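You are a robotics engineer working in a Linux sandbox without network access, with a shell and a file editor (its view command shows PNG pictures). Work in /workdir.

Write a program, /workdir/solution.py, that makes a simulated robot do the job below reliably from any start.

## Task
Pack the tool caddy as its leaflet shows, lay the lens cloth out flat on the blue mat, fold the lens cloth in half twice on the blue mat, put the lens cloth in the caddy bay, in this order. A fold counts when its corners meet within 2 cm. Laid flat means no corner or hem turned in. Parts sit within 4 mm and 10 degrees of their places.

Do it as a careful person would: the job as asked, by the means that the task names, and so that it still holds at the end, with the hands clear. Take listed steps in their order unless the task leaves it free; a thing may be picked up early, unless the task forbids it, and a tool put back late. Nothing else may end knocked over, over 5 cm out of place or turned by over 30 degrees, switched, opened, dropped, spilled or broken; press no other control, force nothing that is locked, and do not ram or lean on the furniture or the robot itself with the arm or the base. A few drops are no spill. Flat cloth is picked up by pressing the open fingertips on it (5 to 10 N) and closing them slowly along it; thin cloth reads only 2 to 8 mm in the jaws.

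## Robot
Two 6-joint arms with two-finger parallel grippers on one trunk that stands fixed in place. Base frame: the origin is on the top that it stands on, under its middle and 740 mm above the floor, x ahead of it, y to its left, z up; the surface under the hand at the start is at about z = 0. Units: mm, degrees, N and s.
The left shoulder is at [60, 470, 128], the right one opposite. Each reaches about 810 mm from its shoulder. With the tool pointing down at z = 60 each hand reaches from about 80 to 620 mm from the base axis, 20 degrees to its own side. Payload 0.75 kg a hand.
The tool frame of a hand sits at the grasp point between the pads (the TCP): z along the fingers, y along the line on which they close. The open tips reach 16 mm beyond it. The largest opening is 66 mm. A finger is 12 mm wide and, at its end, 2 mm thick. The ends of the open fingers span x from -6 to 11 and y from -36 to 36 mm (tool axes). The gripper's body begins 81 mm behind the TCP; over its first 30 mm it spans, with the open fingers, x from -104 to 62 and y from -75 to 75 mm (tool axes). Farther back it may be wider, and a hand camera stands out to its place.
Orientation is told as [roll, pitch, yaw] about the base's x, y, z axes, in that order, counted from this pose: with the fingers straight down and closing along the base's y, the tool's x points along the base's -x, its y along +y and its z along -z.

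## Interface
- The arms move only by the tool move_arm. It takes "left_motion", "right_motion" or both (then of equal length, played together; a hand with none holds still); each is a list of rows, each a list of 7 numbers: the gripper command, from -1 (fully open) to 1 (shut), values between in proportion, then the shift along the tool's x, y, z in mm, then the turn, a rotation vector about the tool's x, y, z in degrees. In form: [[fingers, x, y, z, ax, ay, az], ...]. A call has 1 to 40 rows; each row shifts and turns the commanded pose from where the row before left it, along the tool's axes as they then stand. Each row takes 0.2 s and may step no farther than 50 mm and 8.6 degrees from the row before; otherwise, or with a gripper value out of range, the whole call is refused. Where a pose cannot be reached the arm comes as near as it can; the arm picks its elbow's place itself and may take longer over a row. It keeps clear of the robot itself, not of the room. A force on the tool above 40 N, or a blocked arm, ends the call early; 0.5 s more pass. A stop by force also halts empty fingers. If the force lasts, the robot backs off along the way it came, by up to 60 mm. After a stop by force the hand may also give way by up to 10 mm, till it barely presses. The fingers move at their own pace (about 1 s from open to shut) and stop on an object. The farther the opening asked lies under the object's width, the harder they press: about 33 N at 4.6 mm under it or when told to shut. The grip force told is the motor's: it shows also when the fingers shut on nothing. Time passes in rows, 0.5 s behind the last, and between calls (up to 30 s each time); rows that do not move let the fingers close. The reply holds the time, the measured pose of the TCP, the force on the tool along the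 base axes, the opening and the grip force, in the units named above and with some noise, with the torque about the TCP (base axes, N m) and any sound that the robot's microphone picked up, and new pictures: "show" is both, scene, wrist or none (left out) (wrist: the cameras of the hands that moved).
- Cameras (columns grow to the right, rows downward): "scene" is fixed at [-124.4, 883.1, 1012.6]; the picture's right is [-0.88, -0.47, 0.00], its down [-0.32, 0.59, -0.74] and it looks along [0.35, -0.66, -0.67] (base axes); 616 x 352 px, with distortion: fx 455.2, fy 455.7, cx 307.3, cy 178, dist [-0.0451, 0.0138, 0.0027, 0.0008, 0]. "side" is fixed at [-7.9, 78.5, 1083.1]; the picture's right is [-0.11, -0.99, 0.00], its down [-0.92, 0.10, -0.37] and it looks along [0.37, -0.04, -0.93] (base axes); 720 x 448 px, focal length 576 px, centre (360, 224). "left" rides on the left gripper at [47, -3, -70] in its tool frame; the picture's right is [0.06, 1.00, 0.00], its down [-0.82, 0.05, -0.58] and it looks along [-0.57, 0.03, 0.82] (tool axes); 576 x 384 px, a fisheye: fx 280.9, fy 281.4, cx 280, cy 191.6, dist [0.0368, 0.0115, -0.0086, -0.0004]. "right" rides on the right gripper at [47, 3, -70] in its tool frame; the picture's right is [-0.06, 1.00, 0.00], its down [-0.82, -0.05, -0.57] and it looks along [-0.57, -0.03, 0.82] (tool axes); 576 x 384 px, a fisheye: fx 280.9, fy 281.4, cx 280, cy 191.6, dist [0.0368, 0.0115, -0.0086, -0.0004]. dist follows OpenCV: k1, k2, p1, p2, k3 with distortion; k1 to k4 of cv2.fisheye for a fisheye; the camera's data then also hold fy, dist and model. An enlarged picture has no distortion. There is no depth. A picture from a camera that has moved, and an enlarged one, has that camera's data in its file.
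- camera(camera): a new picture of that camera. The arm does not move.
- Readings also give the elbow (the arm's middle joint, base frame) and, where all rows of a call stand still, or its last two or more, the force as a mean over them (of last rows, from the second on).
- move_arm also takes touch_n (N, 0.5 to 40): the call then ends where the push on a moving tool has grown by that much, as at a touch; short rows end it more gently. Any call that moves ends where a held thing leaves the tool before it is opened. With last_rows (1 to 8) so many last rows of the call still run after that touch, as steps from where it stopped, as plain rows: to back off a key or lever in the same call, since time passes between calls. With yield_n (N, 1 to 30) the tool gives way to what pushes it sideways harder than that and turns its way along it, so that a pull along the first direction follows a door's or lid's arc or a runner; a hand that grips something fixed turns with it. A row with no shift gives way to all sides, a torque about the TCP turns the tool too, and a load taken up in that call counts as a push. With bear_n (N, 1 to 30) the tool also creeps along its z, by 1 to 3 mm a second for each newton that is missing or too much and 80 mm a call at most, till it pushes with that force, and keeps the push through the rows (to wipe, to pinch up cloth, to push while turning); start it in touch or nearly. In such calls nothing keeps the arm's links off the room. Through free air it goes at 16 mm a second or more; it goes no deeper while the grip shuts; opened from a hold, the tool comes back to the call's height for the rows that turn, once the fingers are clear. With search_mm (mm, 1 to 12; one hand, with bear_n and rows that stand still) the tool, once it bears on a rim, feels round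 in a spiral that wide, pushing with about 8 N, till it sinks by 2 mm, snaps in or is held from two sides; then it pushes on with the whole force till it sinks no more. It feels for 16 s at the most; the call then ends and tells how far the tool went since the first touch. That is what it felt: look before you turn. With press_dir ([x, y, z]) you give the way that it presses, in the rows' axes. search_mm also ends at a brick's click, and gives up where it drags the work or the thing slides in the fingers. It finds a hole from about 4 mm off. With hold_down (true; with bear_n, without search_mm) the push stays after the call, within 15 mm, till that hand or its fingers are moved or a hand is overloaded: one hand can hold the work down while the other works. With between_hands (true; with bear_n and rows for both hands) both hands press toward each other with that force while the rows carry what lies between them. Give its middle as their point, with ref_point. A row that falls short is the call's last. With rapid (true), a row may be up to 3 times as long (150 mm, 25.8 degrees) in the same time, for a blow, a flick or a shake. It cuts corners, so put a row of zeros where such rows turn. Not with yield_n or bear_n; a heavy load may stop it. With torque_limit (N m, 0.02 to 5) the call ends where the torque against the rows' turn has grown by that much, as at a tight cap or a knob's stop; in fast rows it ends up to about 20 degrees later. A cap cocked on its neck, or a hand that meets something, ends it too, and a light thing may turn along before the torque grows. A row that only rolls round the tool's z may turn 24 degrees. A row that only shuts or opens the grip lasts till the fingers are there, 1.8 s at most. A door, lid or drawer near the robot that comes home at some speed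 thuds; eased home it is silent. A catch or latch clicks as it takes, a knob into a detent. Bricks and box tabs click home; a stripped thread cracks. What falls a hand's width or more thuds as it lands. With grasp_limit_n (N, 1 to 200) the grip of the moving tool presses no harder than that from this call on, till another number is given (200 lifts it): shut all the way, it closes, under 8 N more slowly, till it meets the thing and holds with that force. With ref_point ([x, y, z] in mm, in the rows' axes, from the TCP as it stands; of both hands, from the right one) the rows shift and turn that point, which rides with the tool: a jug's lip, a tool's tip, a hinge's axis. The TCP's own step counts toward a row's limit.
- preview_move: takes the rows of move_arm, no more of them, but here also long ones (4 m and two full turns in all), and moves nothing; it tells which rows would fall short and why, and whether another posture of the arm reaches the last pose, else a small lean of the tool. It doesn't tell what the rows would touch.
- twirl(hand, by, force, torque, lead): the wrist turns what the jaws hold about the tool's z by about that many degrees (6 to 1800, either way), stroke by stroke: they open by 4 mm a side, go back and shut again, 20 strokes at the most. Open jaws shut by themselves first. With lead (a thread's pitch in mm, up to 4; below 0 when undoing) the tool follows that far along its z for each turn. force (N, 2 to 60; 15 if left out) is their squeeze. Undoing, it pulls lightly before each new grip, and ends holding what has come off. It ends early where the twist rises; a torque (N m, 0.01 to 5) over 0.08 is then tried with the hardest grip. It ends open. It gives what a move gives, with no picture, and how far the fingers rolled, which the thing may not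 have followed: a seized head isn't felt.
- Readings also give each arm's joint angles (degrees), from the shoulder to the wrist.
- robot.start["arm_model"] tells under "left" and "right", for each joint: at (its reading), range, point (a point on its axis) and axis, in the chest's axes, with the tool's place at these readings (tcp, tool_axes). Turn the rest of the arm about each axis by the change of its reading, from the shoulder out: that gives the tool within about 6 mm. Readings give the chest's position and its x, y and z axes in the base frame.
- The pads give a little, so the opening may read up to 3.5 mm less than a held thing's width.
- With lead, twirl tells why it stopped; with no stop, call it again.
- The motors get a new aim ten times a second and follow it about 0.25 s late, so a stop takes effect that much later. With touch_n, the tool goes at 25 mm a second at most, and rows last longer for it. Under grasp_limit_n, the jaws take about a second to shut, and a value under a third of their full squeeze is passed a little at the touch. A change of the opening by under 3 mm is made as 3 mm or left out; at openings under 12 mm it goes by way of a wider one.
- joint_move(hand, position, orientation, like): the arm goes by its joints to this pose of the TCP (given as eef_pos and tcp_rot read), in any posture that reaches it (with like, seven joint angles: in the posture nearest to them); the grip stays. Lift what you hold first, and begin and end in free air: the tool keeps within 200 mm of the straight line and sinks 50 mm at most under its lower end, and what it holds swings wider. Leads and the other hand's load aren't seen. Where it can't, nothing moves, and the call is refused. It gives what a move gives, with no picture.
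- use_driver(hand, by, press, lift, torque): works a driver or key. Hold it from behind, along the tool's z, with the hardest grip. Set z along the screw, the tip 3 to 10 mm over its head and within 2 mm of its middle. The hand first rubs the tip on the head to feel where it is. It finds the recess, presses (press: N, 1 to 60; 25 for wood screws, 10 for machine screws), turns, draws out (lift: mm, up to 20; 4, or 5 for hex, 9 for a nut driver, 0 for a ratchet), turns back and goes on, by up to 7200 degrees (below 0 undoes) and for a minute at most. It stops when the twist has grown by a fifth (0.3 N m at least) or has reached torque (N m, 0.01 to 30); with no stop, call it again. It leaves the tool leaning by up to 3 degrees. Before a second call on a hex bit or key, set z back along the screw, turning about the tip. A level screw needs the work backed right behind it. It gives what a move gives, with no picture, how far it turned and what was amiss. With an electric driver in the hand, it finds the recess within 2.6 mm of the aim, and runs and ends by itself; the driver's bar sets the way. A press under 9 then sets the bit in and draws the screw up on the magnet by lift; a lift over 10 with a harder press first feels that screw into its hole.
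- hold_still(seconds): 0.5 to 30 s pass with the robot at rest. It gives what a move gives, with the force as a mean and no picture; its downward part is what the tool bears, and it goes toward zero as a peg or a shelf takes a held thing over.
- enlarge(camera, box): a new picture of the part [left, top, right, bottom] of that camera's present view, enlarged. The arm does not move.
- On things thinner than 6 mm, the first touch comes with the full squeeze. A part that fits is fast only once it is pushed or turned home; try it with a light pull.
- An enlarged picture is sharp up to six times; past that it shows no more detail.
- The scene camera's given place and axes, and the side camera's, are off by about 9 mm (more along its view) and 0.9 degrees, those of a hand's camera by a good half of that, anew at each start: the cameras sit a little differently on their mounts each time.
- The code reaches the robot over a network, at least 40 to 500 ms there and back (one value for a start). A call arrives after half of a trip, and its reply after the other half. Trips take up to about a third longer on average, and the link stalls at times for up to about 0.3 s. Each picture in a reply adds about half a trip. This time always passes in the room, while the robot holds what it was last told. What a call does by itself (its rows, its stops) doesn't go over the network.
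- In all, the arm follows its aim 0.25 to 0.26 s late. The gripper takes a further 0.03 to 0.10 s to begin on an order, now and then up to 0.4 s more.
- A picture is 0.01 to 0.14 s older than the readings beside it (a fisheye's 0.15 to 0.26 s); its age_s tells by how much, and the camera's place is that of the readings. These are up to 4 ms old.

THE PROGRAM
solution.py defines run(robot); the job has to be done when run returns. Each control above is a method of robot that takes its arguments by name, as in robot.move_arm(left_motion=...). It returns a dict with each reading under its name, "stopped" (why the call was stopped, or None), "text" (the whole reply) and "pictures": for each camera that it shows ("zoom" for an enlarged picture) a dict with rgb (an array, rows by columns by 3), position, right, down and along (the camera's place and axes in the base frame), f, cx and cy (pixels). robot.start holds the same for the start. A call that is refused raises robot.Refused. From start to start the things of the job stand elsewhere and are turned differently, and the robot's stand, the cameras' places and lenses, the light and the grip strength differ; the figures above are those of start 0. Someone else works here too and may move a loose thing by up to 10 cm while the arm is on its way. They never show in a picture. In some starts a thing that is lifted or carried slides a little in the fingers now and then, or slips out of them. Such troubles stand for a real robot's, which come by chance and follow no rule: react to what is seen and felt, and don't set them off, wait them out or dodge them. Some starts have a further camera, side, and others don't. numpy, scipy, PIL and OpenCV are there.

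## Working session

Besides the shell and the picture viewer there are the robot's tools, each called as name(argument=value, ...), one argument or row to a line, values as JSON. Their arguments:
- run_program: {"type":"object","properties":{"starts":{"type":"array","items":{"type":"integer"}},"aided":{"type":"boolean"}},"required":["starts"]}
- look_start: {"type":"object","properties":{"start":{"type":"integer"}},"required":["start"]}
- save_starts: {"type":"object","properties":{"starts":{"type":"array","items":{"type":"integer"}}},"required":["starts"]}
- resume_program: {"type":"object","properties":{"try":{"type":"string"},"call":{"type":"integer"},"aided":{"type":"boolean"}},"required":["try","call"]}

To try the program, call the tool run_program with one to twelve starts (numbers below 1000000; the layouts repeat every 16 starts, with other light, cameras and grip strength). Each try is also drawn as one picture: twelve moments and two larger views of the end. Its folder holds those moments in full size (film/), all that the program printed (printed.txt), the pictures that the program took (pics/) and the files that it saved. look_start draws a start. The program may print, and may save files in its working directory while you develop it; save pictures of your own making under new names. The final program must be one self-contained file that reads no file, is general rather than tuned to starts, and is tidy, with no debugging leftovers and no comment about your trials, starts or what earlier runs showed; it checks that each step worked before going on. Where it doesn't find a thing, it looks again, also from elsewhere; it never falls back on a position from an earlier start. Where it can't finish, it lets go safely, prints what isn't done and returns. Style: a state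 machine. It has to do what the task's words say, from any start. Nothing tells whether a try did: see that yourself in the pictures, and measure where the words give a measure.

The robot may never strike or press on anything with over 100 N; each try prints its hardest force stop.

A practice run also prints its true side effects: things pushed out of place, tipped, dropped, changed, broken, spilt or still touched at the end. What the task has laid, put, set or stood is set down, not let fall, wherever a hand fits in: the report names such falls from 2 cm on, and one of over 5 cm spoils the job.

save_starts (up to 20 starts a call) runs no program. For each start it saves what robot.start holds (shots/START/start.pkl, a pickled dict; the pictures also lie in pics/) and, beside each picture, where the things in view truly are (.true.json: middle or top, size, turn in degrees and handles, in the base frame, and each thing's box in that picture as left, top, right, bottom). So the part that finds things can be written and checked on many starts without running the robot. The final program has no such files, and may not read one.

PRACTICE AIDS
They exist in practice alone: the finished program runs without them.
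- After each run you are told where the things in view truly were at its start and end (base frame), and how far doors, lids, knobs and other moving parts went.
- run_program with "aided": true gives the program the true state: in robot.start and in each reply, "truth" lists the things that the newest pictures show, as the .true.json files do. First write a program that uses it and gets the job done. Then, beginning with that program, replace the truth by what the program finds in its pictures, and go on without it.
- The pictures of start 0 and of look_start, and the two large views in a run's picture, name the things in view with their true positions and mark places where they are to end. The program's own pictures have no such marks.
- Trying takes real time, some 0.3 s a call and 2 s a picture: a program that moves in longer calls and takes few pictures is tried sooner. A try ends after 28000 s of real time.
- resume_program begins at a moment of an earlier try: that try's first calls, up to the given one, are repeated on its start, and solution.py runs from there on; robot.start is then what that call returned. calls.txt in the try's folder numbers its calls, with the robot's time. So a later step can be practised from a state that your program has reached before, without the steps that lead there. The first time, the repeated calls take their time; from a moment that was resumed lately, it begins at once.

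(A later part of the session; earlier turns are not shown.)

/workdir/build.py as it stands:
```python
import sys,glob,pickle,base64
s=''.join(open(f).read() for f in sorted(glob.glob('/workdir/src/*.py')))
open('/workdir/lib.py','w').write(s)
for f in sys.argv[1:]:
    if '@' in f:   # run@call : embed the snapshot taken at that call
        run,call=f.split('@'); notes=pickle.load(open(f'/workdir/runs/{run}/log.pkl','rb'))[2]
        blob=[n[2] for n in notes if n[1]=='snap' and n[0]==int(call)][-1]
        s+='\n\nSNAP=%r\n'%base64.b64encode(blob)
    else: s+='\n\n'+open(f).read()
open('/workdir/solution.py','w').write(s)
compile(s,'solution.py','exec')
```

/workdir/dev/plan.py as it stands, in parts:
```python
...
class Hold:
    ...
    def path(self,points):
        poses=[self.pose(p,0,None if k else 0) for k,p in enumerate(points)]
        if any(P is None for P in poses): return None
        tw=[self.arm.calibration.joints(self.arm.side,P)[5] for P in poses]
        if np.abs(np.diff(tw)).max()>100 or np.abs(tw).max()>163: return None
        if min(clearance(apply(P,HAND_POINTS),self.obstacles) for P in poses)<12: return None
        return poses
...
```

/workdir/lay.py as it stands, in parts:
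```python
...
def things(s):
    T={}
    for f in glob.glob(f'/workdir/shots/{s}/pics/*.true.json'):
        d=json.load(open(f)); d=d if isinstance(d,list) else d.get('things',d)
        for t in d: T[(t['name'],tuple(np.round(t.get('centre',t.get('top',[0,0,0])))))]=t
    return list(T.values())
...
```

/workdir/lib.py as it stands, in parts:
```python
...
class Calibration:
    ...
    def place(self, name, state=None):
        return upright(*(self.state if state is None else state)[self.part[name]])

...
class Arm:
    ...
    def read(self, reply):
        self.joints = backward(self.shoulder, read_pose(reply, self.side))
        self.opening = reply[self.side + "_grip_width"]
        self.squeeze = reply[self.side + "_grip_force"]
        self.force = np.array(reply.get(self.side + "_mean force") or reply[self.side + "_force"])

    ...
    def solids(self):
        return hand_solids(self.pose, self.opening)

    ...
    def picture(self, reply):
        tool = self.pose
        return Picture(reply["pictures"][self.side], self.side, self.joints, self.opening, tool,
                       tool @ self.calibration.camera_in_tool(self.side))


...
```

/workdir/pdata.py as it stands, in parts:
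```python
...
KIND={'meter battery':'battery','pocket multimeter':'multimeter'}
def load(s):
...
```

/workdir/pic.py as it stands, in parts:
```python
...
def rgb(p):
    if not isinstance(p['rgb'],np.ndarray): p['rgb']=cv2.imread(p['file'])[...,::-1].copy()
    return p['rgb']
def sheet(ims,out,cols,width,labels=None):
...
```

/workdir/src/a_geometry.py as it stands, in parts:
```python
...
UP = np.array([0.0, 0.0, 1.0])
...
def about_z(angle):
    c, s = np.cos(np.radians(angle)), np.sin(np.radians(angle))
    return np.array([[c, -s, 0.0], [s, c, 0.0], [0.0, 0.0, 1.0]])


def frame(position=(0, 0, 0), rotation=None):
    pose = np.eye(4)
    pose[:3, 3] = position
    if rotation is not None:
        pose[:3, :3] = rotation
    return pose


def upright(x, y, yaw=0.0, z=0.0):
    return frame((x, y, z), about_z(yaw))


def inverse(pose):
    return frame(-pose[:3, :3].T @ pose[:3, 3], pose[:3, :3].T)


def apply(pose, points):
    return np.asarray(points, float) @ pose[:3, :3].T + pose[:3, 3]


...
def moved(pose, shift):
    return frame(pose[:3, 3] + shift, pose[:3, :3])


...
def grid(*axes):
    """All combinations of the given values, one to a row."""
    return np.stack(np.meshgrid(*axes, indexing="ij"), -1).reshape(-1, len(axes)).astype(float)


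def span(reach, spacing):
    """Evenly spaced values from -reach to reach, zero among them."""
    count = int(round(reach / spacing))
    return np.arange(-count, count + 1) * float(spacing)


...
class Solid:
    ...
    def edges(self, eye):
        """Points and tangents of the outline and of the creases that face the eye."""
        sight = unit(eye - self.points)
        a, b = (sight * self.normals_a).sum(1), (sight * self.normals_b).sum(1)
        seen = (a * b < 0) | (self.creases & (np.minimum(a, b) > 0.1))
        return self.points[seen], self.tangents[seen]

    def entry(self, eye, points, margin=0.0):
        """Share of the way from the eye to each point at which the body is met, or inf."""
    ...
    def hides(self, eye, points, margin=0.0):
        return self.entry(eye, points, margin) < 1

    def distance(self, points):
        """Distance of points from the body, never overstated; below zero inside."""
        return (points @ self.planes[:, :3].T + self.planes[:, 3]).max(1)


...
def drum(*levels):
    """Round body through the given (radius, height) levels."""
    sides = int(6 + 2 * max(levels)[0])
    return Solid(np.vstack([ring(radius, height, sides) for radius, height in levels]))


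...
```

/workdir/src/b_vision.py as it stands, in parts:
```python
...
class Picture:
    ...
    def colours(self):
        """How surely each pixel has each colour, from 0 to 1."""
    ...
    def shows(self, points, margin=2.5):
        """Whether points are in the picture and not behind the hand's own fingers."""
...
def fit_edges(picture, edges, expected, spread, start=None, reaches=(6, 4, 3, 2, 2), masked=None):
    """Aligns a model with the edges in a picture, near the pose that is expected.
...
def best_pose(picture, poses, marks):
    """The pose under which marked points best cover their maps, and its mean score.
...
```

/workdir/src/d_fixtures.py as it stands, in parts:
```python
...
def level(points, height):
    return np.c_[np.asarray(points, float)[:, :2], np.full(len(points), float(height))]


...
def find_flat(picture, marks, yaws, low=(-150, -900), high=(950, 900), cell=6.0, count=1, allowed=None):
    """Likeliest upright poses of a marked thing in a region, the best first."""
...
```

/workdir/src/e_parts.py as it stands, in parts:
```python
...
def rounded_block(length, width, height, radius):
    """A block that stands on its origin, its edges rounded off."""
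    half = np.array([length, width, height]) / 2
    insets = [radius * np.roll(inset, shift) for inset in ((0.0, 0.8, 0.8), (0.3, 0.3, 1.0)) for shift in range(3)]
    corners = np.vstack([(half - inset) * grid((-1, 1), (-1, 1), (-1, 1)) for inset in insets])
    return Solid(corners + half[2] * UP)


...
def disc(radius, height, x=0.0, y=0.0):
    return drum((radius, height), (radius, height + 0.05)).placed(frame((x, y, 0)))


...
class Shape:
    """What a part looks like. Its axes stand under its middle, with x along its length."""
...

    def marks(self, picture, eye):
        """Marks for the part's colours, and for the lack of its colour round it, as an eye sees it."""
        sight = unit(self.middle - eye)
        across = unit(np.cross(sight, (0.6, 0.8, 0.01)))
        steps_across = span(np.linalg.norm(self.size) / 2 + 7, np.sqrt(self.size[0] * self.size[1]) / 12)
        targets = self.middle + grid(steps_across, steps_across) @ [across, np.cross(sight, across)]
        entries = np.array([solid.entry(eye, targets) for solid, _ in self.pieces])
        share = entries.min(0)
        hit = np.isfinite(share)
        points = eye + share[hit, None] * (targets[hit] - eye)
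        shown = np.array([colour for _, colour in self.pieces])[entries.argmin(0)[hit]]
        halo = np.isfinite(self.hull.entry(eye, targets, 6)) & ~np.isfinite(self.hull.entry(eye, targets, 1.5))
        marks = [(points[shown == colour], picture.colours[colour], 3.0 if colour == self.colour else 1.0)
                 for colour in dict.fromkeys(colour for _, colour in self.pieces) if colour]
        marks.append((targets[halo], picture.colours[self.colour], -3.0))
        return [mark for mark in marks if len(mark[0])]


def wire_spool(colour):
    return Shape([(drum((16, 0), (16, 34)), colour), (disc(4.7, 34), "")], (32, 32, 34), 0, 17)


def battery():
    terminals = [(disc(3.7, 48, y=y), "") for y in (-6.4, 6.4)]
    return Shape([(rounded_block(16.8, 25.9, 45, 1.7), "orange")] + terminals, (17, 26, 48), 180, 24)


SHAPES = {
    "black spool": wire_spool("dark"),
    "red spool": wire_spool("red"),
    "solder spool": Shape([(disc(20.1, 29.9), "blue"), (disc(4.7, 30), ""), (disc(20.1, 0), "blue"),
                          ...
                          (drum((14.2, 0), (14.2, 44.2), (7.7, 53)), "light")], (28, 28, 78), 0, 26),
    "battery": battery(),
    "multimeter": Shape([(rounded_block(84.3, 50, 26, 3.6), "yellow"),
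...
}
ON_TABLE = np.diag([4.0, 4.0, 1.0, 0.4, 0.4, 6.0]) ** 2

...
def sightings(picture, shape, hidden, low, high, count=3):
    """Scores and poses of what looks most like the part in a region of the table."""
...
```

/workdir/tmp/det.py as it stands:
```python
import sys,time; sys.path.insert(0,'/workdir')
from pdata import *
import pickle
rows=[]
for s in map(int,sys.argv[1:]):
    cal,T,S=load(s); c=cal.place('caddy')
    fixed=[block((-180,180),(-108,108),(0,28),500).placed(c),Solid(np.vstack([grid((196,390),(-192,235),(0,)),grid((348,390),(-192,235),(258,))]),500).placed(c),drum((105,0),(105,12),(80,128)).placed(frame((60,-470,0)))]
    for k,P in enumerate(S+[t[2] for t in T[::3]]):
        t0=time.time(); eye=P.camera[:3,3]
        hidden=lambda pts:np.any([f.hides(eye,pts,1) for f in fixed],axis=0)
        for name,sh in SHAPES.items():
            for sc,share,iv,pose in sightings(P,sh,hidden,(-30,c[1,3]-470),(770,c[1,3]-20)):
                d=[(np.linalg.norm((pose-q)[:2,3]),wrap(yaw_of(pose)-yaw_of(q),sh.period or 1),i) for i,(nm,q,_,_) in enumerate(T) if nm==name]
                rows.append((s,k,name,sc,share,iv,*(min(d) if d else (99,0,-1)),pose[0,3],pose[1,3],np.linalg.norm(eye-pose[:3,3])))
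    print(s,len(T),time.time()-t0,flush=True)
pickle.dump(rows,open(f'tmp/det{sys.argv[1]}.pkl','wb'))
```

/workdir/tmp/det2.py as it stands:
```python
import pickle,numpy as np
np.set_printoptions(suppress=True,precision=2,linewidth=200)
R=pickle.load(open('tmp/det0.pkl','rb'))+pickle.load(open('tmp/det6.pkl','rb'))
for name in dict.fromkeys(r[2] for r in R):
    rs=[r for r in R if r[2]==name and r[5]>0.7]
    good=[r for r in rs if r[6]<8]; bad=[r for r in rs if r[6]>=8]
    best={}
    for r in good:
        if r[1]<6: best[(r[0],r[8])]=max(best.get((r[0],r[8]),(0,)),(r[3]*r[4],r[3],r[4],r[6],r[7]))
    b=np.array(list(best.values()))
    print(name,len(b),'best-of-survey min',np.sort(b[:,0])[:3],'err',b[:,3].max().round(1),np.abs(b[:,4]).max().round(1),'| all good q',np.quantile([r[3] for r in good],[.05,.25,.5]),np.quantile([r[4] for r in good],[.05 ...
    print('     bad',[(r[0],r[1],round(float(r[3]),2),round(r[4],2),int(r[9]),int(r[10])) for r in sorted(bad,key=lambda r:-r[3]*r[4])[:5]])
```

```bash
cd /workdir && python3 - <<'E'
s=open('src/e_parts.py').read()
s=s[:s.index("ON_TABLE =")]
s=s.replace('''def wire_spool(colour):
    return Shape([(drum((16, 0), (16, 34)), colour), (disc(4.7, 34), "")], (32, 32, 34), 0, 17)


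def battery():
    terminals = [(disc(3.7, 48, y=y), "") for y in (-6.4, 6.4)]
    return Shape([(rounded_block(16.8, 25.9, 45, 1.7), "orange")] + terminals, (17, 26, 48), 180, 24)


''','')
s=s.replace('wire_spool("dark")','Shape([(drum((16, 0), (16, 34)), "dark")], (32, 32, 34), 0, 17)').replace('wire_spool("red")','Shape([(drum((16, 0), (16, 34)), "red"), (disc(4.7, 34), "")], (32, 32, 34), 0, 17)')
s=s.replace('battery(),','''Shape([(rounded_block(16.8, 25.9, 45, 1.7), "orange"), (disc(3.7, 48, y=-6.4), ""),
                      (disc(3.7, 48, y=6.4), "")], (17, 26, 48), 180, 24),''')
s=s.replace('''    def marks(self, picture, eye):
        """Marks for the part's colours, and for the lack of its colour round it, as an eye sees it."""
''','''    def marks(self, picture, eye, masked=None):
        """Marks for the part's colours, and for the lack of its colour round it, as an eye sees it."""
''').replace('''        entries = np.array([solid.entry(eye, targets) for solid, _ in self.pieces])
''','''        targets = targets[np.isfinite(self.hull.entry(eye, targets, 6))]
        entries = np.array([solid.entry(eye, targets) for solid, _ in self.pieces])
''').replace('''        halo = np.isfinite(self.hull.entry(eye, targets, 6)) & ~np.isfinite(self.hull.entry(eye, targets, 1.5))
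''','').replace("targets[halo]","targets[np.isinf(self.hull.entry(eye, targets, 1.0))]")
s=s.replace("    def marks(self, picture, eye, masked=None):","    def marks(self, picture, eye):")
s+='''ON_TABLE = np.diag([4.0, 4.0, 1.0, 0.4, 0.4, 8.0]) ** 2


@dataclass
class Sighting:
    pose: np.ndarray
    score: float            # 1 if colours and edges are all as they should be
    in_view: float          # share of the part that nothing hid


class Search:
    """Looks for one kind of part in one picture, in which some solids may hide it."""

    def __init__(self, picture, shape, solids=()):
        self.picture, self.shape, self.solids = picture, shape, solids
        self.eye = picture.camera[:3, 3]

    def masked(self, points):
        return ~self.picture.shows(points) | hidden_by(self.solids, self.eye, points)

    def marks(self, pose):
        """The marks that can be seen with the part at a pose, and their share of all."""
        marks = self.shape.marks(self.picture, apply(inverse(pose), self.eye))
        seen = ~self.masked(apply(pose, np.vstack([points for points, _, _ in marks])))
        seen = np.split(seen, np.cumsum([len(points) for points, _, _ in marks])[:-1])
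        return [(points[free], image, weight) for (points, image, weight), free in zip(marks, seen)], seen[0].mean()

    def fit(self, expected, spread, start=None, reaches=(5, 3, 2, 2)):
        """The part, fitted by its edges."""
        if not self.shape.period:
            spread = spread * np.diag([1, 1, 1, 1, 1, 1e-4])
        fit = fit_edges(self.picture, self.shape.edges, expected, spread, start, reaches, self.masked)
        marks, in_view = self.marks(fit.pose)
        return Sighting(fit.pose, 0.65 * best_pose(self.picture, [fit.pose], marks)[1] + 0.35 * fit.share, in_view)

    def near(self, pose, turns=(0,)):
        """The part within a finger's width of a pose, at the best of some turns."""
        tries = []
        for angle in turns:
            turned = pose @ frame(rotation=about_z(angle))
            marks = self.marks(turned)[0]
            for reach, spacing in ((12, 4), (3, 1.5)):
                shifts = level(grid(span(reach, spacing), span(reach, spacing)), 0)
                turned, score = best_pose(self.picture, [moved(turned, shift) for shift in shifts], marks)
            tries.append((score, turned))
        tries.sort(key=lambda entry: -entry[0])
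        return max((self.fit(turned, ON_TABLE) for _, turned in tries[:4]), key=lambda found: found.score)

    def anywhere(self, low, high, count=3):
        """Sightings of what looks most like the part in a region of the table."""
        turns = {0: (0,), 180: span(80, 20), 360: span(4, 4)}[self.shape.period]
        marks = self.shape.marks(self.picture, 2000 * UP)
        poses = find_flat(self.picture, marks, self.shape.yaws, low, high, 4.0, count,
                          lambda points: ~self.masked(points))
        return [self.near(pose, turns) for pose in poses
                if best_pose(self.picture, [pose], marks[:1])[1] > 0.25]
'''
open('src/e_parts.py','w').write(s)
s=open('src/a_geometry.py').read()
s+='''

def hidden_by(solids, eye, points, margin=1.0):
    """Which of the points lie behind any of the solids."""
    return np.any([np.zeros(len(points), bool)] + [solid.hides(eye, points, margin) for solid in solids], axis=0)
'''
open('src/a_geometry.py','w').write(s)
s=open('tmp/det.py').read()
s=s.replace("for sc,share,iv,pose in sightings(P,sh,hidden,(-30,c[1,3]-470),(770,c[1,3]-20)):","for f in Search(P,sh,fixed).anywhere((-30,c[1,3]-470),(770,c[1,3]-20)):\n                sc,share,iv,pose=f.score,1,f.in_view,f.pose")
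s=s.replace("    cal,T,S=load(s); c=cal.place('caddy')","    cal,T,S=load(s); c=cal.place('caddy'); T0=T; T=alltruth(s,cal,T)").replace("T[::3]","T0[::3]")
open('tmp/det.py','w').write(s)
open('pdata.py','a').write('''
def alltruth(s,cal,T):
    import lay
    maty=round((cal.place('mat')[1,3]-40)/50)*50+40; toW=cal.place('caddy')@inverse(upright(392,maty-280)); T=list(T)
    for t in lay.things(s):
        if t['name'] in lay.PARTS:
            pose=toW@upright(*t['centre'][:2],t['yaw']); name=KIND.get(t['name'],t['name'])
            if min(np.linalg.norm((pose-q)[:2,3]) for _,q,_,_ in T)>5:
                if name=='wire spool': name='black spool' if sum(n=='red spool' for n,*_ in T) else 'red spool'
                T.append((name,pose,None,0))
    return T
''')
E
python3 build.py; export OMP_NUM_THREADS=1 OPENBLAS_NUM_THREADS=1; (python3 tmp/det.py 0 1 2 3 4 5 & python3 tmp/det.py 6 7 8 9 10 11; wait) | tail -2; sed -i 's/round(r\[4\],2),int/round(float(r[6])),int/; s/,np.quantile(\[r\[4\] for r in good\],\[.05,.25,.5\])//' tmp/det2.py; python3 tmp/det2.py
```

```text
11 10 2.0000836849212646
5 10 1.770000696182251
black spool 12 best-of-survey min [0.61 0.67 0.77] err 5.2 0.4 | all good q [0.6  0.81 0.83]
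     bad [(11, 0, 0.66, 110, 221, -412), (6, 0, 0.64, 683, 67, -262), (3, 1, 0.63, 528, 133, -311), (8, 1, 0.63, 251, 126, -266), (2, 1, 0.62, 242, 325, -394)]
red spool 12 best-of-survey min [0.92 0.93 0.94] err 4.2 0.4 | all good q [0.89 0.91 0.93]
     bad [(10, 9, 0.51, 12, 365, -426), (0, 0, 0.48, 12, 381, -517), (11, 8, 0.44, 13, 687, -432), (10, 4, 0.39, 208, 553, -321), (1, 3, 0.39, 10, 478, -610)]
solder spool 12 best-of-survey min [0.87 0.87 0.87] err 2.7 0.4 | all good q [0.52 0.86 0.87]
     bad [(4, 5, 0.38, 9, 338, -313), (2, 2, 0.16, 22, 490, -486)]
tip cleaner 12 best-of-survey min [0.86 0.87 0.9 ] err 4.2 0.4 | all good q [0.8  0.85 0.87]
     bad [(5, 3, 0.62, 171, 334, -277), (5, 3, 0.62, 171, 335, -276), (4, 2, 0.6, 69, 166, -285), (7, 7, 0.57, 92, 292, -344), (7, 7, 0.57, 117, 298, -297)]
flux bottle 12 best-of-survey min [0.82 0.86 0.87] err 7.1 0.4 | all good q [0.78 0.85 0.89]
     bad [(1, 1, 0.86, 8, 555, -390), (9, 2, 0.85, 9, 573, -414), (9, 2, 0.85, 9, 573, -414), (4, 5, 0.59, 403, 620, -154), (8, 3, 0.58, 82, 329, -394)]
battery 15 best-of-survey min [0.74 0.77 0.82] err 4.3 75.1 | all good q [0.63 0.77 0.92]
     bad [(10, 2, 0.71, 9, 529, -491), (3, 0, 0.68, 12, 493, -451), (11, 0, 0.66, 18, 445, -544), (3, 7, 0.6, 12, 531, -328), (1, 3, 0.59, 9, 571, -503)]
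multimeter 12 best-of-survey min [0.87 0.88 0.9 ] err 2.0 0.8 | all good q [0.78 0.86 0.89]
     bad [(7, 1, 0.57, 39, 266, -273), (4, 1, 0.52, 34, 101, -246), (8, 9, 0.51, 34, 129, -251), (3, 0, 0.5, 33, 138, -329), (1, 1, 0.48, 27, 261, -398)]
tip pack 12 best-of-survey min [0.9 0.9 0.9] err 4.1 3.9 | all good q [0.67 0.87 0.9 ]
     bad [(10, 3, 0.68, 9, 660, -611), (4, 5, 0.61, 10, 666, -430), (8, 1, 0.59, 11, 574, -392), (11, 1, 0.59, 11, 500, -299), (8, 4, 0.55, 11, 576, -395)]
solder pump 12 best-of-survey min [0.88 0.88 0.89] err 5.5 0.8 | all good q [0.66 0.78 0.85]
     bad [(9, 3, 0.42, 53, 710, -549), (2, 5, 0.42, 45, 715, -500), (1, 2, 0.32, 46, 403, -446), (1, 0, 0.28, 47, 397, -443), (6, 7, 0.28, 57, 483, -365)]
```

```bash
cd /workdir && cat > tmp/det3.py <<'E'
import sys,pickle; sys.path.insert(0,'/workdir')
from pdata import *
R=pickle.load(open('tmp/det0.pkl','rb'))+pickle.load(open('tmp/det6.pkl','rb'))
for s in (0,2,4,6):
    print(s,[(r[1],round(float(r[3]),2),int(r[6]),int(r[7]),r[8],int(r[9]),int(r[10])) for r in R if r[0]==s and r[2]=='battery' and r[1]<6])
cal,T,S=load(2); ims=[]
for P in S[1:]: ims.append((np.dstack([P.colours['orange'],P.colours['dark'],P.colours['light']])*255).astype(np.uint8))
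ims.append(S[-1].rgb.clip(0,255).astype(np.uint8))
pic.sheet(ims,'tmp/a.png',3,1500)
E
python3 tmp/det3.py
```

```text
0 [(0, -0.02, 136, -24, 6, 393, -152), (0, 0.01, 166, -44, 6, 393, -118), (0, 0.33, 131, -35, 6, 214, -192), (1, 0.48, 15, 58, 4, 422, -293), (1, 0.89, 0, 0, 6, 321, -269), (1, 0.13, 367, -54, 6, -41, -214), (2, 0.32, 107, 70, 6, 228, -214), (2, 0.27, 72, 44, 6, 269, -217), (2, 0.3, 65, 50, 6, 281, -216), (3, 0.15, 75, -81, 4, 396, -221), (3, 0.08, 74, 73, 4, 475, -222), (3, 0.24, 65, 46, 6, 367, -221), (4, 0.16, 73, 37, 4, 460, -216), (4, 0.09, 93, -84, 4, 504, -222), (4, 0.07, 114, -86, 4, 530, -221), (5, 0.98, 1, 0, 6, 319, -268), (5, 0.65, 140, 67, 4, 543, -195), (5, 0.96, 0, 0, 4, 435, -285)]
2 [(0, 0.92, 1, 0, 8, 280, -463), (0, 0.41, 185, -19, 8, 218, -287), (0, 0.52, 221, 0, 8, 290, -239), (1, 0.33, 28, -65, 2, 507, -354), (1, 0.35, 223, 63, 8, 158, -649), (1, 0.27, 205, 64, 8, 195, -648), (2, 0.38, 170, 75, 8, 230, -298), (2, 0.98, 0, 1, 8, 281, -462), (2, 0.21, 303, 62, 8, 57, -667), (3, 0.28, 173, 20, 8, 349, -302), (3, 0.31, 176, -10, 2, 365, -303), (3, 0.17, 138, -66, 2, 404, -307), (4, 0.95, 3, 0, 2, 538, -349), (4, 0.11, 278, 43, 8, 482, -653), (4, 0.25, 231, 34, 8, 409, -653), (5, 0.13, 199, -55, 8, 358, -645), (5, 0.11, 221, -24, 8, 409, -640), (5, 0.58, 8, -59, 2, 527, -353)]
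4 [(0, 0.32, 229, -55, 5, 212, -237), (0, 0.02, 180, -76, 5, 392, -154), (0, 0.25, 308, 22, 5, 258, -594), (1, 0.5, 13, -58, 5, 408, -337), (1, 0.12, 374, 52, 5, 161, -603), (1, 0.12, 348, 64, 5, 198, -601), (2, 0.32, 208, 7, 5, 226, -257), (2, 0.23, 181, 7, 5, 253, -261), (2, 0.27, 170, 32, 5, 267, -259), (3, 0.14, 76, 18, 5, 387, -263), (3, 0.05, 68, -20, 5, 436, -265), (3, 0.06, 68, -12, 5, 437, -265), (4, 0.06, 85, 64, 5, 462, -258), (4, 0.21, 145, 82, 5, 545, -257), (4, 0.42, 16, -48, 0, 643, -501), (5, 0.95, 0, 0, 5, 421, -333), (5, 0.27, 101, 21, 5, 464, -240), (5, 0.22, 288, -69, 5, 328, -605)]
6 [(0, 0.4, 49, 74, 2, 504, -475), (0, 0.41, 249, 70, 4, 220, -283), (0, 0.46, 199, -56, 4, 289, -236), (1, 0.47, 13, -89, 4, 452, -330), (1, 0.3, 430, -37, 2, 152, -650), (1, 0.28, 391, -27, 2, 194, -651), (2, 0.6, 5, -2, 2, 555, -495), (2, 0.38, 239, -56, 4, 228, -298), (2, 0.2, 516, 0, 2, 66, -668), (3, 0.64, 4, 3, 2, 548, -495), (3, 0.27, 93, 14, 4, 375, -306), (3, 0.24, 123, 57, 4, 344, -304), (4, 0.93, 3, 1, 2, 552, -494), (4, 0.55, 9, 4, 4, 465, -337), (4, 0.06, 179, 53, 2, 473, -653), (5, 0.04, 224, 2, 2, 390, -647), (5, 0.16, 245, -80, 2, 361, -647), (5, 0.12, 196, 2, 2, 430, -646)]
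```

View /workdir/tmp/a.png

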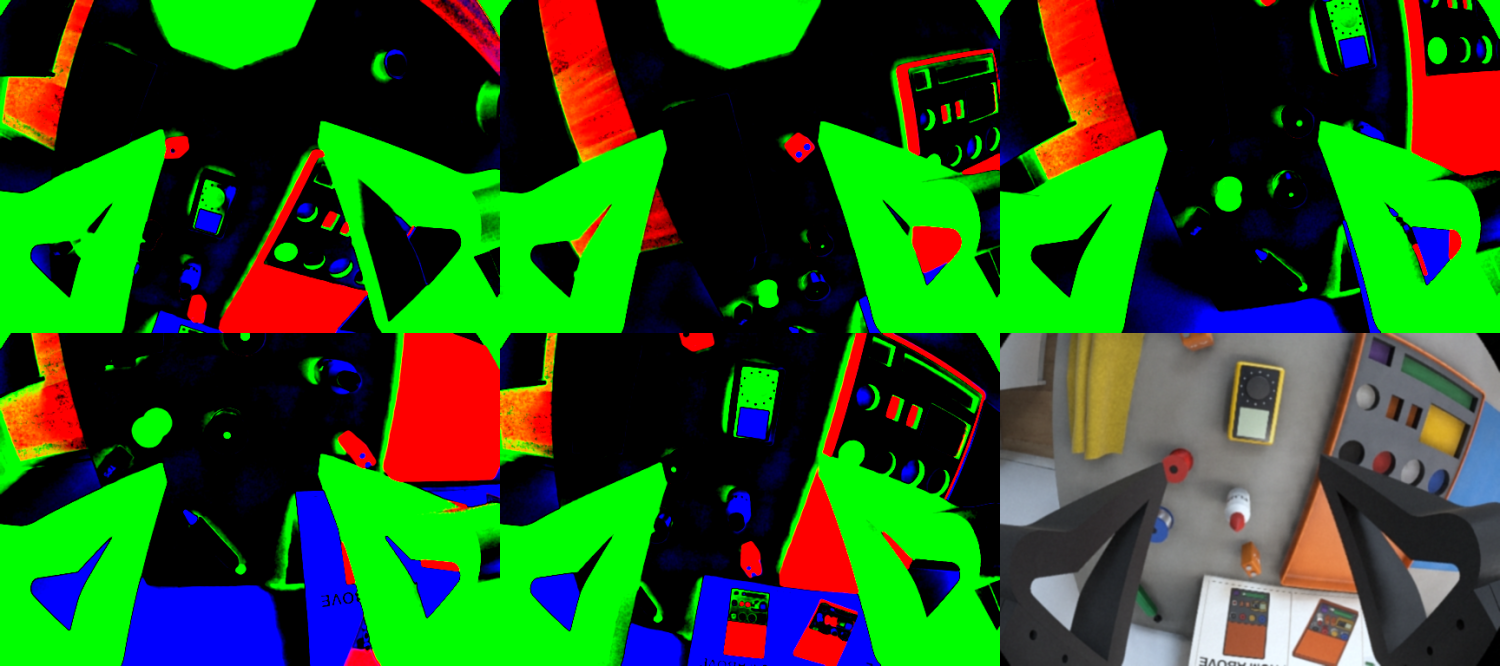

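```bash
cd /workdir && python3 - <<'E'
s=open('src/e_parts.py').read()
s=s[:s.index("    def near(self")]
s+='''    def _shifted(self, pose, *grids):
        """Score and pose of the best match among level shifts, each grid a (reach, spacing)."""
        marks = self.marks(pose)[0]
        for reach, spacing in grids:
            shifts = level(grid(span(reach, spacing), span(reach, spacing)), 0)
            pose, score = best_pose(self.picture, [moved(pose, shift) for shift in shifts], marks)
        return score, pose

    def near(self, pose, turns=(0,)):
        """The part near a pose, at the best of some turns."""
        score, pose = self._shifted(pose, (30, 6))
        tries = [self._shifted(pose @ frame(rotation=about_z(angle)), (6, 3), (1.5, 1.5))
                 for angle in (turns if score > 0.35 else turns[:1])]
        tries.sort(key=lambda entry: -entry[0])
        return max((self.fit(turned, ON_TABLE) for _, turned in tries[:4]), key=lambda found: found.score)

    def anywhere(self, low, high, count=4):
        """Sightings of what looks most like the part in a region of the table."""
        def allowed(points):
            feet = level(points, 10)
            return ~self.masked(points) & np.all([solid.distance(feet) > 0 for solid in self.solids], axis=0)

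        turns = {0: (0,), 180: np.arange(0, 180, 15), 360: (0, -4, 4)}[self.shape.period]
        marks = self.shape.marks(self.picture, 2000 * UP)
        poses = find_flat(self.picture, marks, self.shape.yaws, low, high, 4.0, count, allowed)
        return [self.near(pose, turns) for pose in poses if best_pose(self.picture, [pose], marks[:1])[1] > 0.25]
'''
open('src/e_parts.py','w').write(s)
E
python3 build.py; export OMP_NUM_THREADS=1 OPENBLAS_NUM_THREADS=1; (python3 tmp/det.py 0 1 2 3 4 5 & python3 tmp/det.py 6 7 8 9 10 11; wait) | tail -2;  python3 tmp/det2.py
```

```text
11 10 2.0155389308929443
5 10 1.9950001239776611
black spool 12 best-of-survey min [0.67 0.77 0.82] err 5.7 0.4 | all good q [0.71 0.81 0.83]
     bad [(11, 0, 0.66, 110, 221, -412), (6, 0, 0.64, 683, 67, -262), (2, 1, 0.62, 242, 325, -394), (3, 1, 0.62, 528, 133, -311), (8, 1, 0.62, 251, 126, -266)]
red spool 12 best-of-survey min [0.92 0.93 0.94] err 4.2 0.4 | all good q [0.89 0.91 0.92]
     bad [(10, 9, 0.49, 12, 364, -431), (11, 4, 0.44, 10, 689, -428), (5, 7, 0.41, 241, 762, -368), (5, 7, 0.41, 238, 758, -365), (11, 8, 0.41, 15, 684, -426)]
solder spool 12 best-of-survey min [0.87 0.87 0.87] err 2.7 0.4 | all good q [0.83 0.87 0.88]
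     bad []
tip cleaner 12 best-of-survey min [0.86 0.87 0.9 ] err 4.2 0.4 | all good q [0.8  0.85 0.87]
     bad [(5, 3, 0.62, 171, 335, -276), (5, 3, 0.61, 170, 335, -276), (4, 2, 0.6, 69, 166, -285), (7, 7, 0.57, 92, 292, -344), (0, 2, 0.57, 67, 214, -324)]
flux bottle 12 best-of-survey min [0.84 0.86 0.87] err 7.8 0.4 | all good q [0.79 0.84 0.88]
     bad [(9, 2, 0.86, 9, 573, -414), (9, 2, 0.86, 9, 573, -414), (9, 2, 0.86, 9, 573, -414), (10, 2, 0.61, 184, 362, -444), (10, 2, 0.61, 184, 362, -444)]
battery 23 best-of-survey min [0.85 0.88 0.9 ] err 6.4 2.7 | all good q [0.7  0.88 0.93]
     bad [(10, 2, 0.72, 9, 529, -491), (1, 7, 0.68, 174, 556, -288), (2, 1, 0.64, 8, 527, -352), (7, 8, 0.64, 9, 504, -328), (10, 7, 0.62, 198, 544, -291)]
multimeter 12 best-of-survey min [0.87 0.88 0.9 ] err 2.0 0.8 | all good q [0.77 0.86 0.89]
     bad [(7, 1, 0.57, 39, 266, -273), (4, 1, 0.56, 23, 112, -247), (8, 9, 0.51, 34, 129, -251), (3, 0, 0.5, 24, 133, -321), (10, 1, 0.49, 35, 236, -429)]
tip pack 12 best-of-survey min [0.89 0.9  0.9 ] err 4.1 2.2 | all good q [0.73 0.87 0.91]
     bad [(4, 5, 0.63, 10, 667, -430), (11, 1, 0.6, 10, 500, -299), (8, 8, 0.56, 15, 570, -392), (4, 3, 0.56, 10, 667, -433), (8, 2, 0.52, 12, 573, -394)]
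solder pump 12 best-of-survey min [0.88 0.88 0.89] err 5.7 0.7 | all good q [0.68 0.8  0.85]
     bad [(7, 7, 0.63, 9, 442, -323), (2, 5, 0.4, 45, 715, -500), (9, 3, 0.4, 56, 713, -550), (1, 2, 0.31, 46, 404, -446), (4, 4, 0.29, 65, 477, -398)]
```

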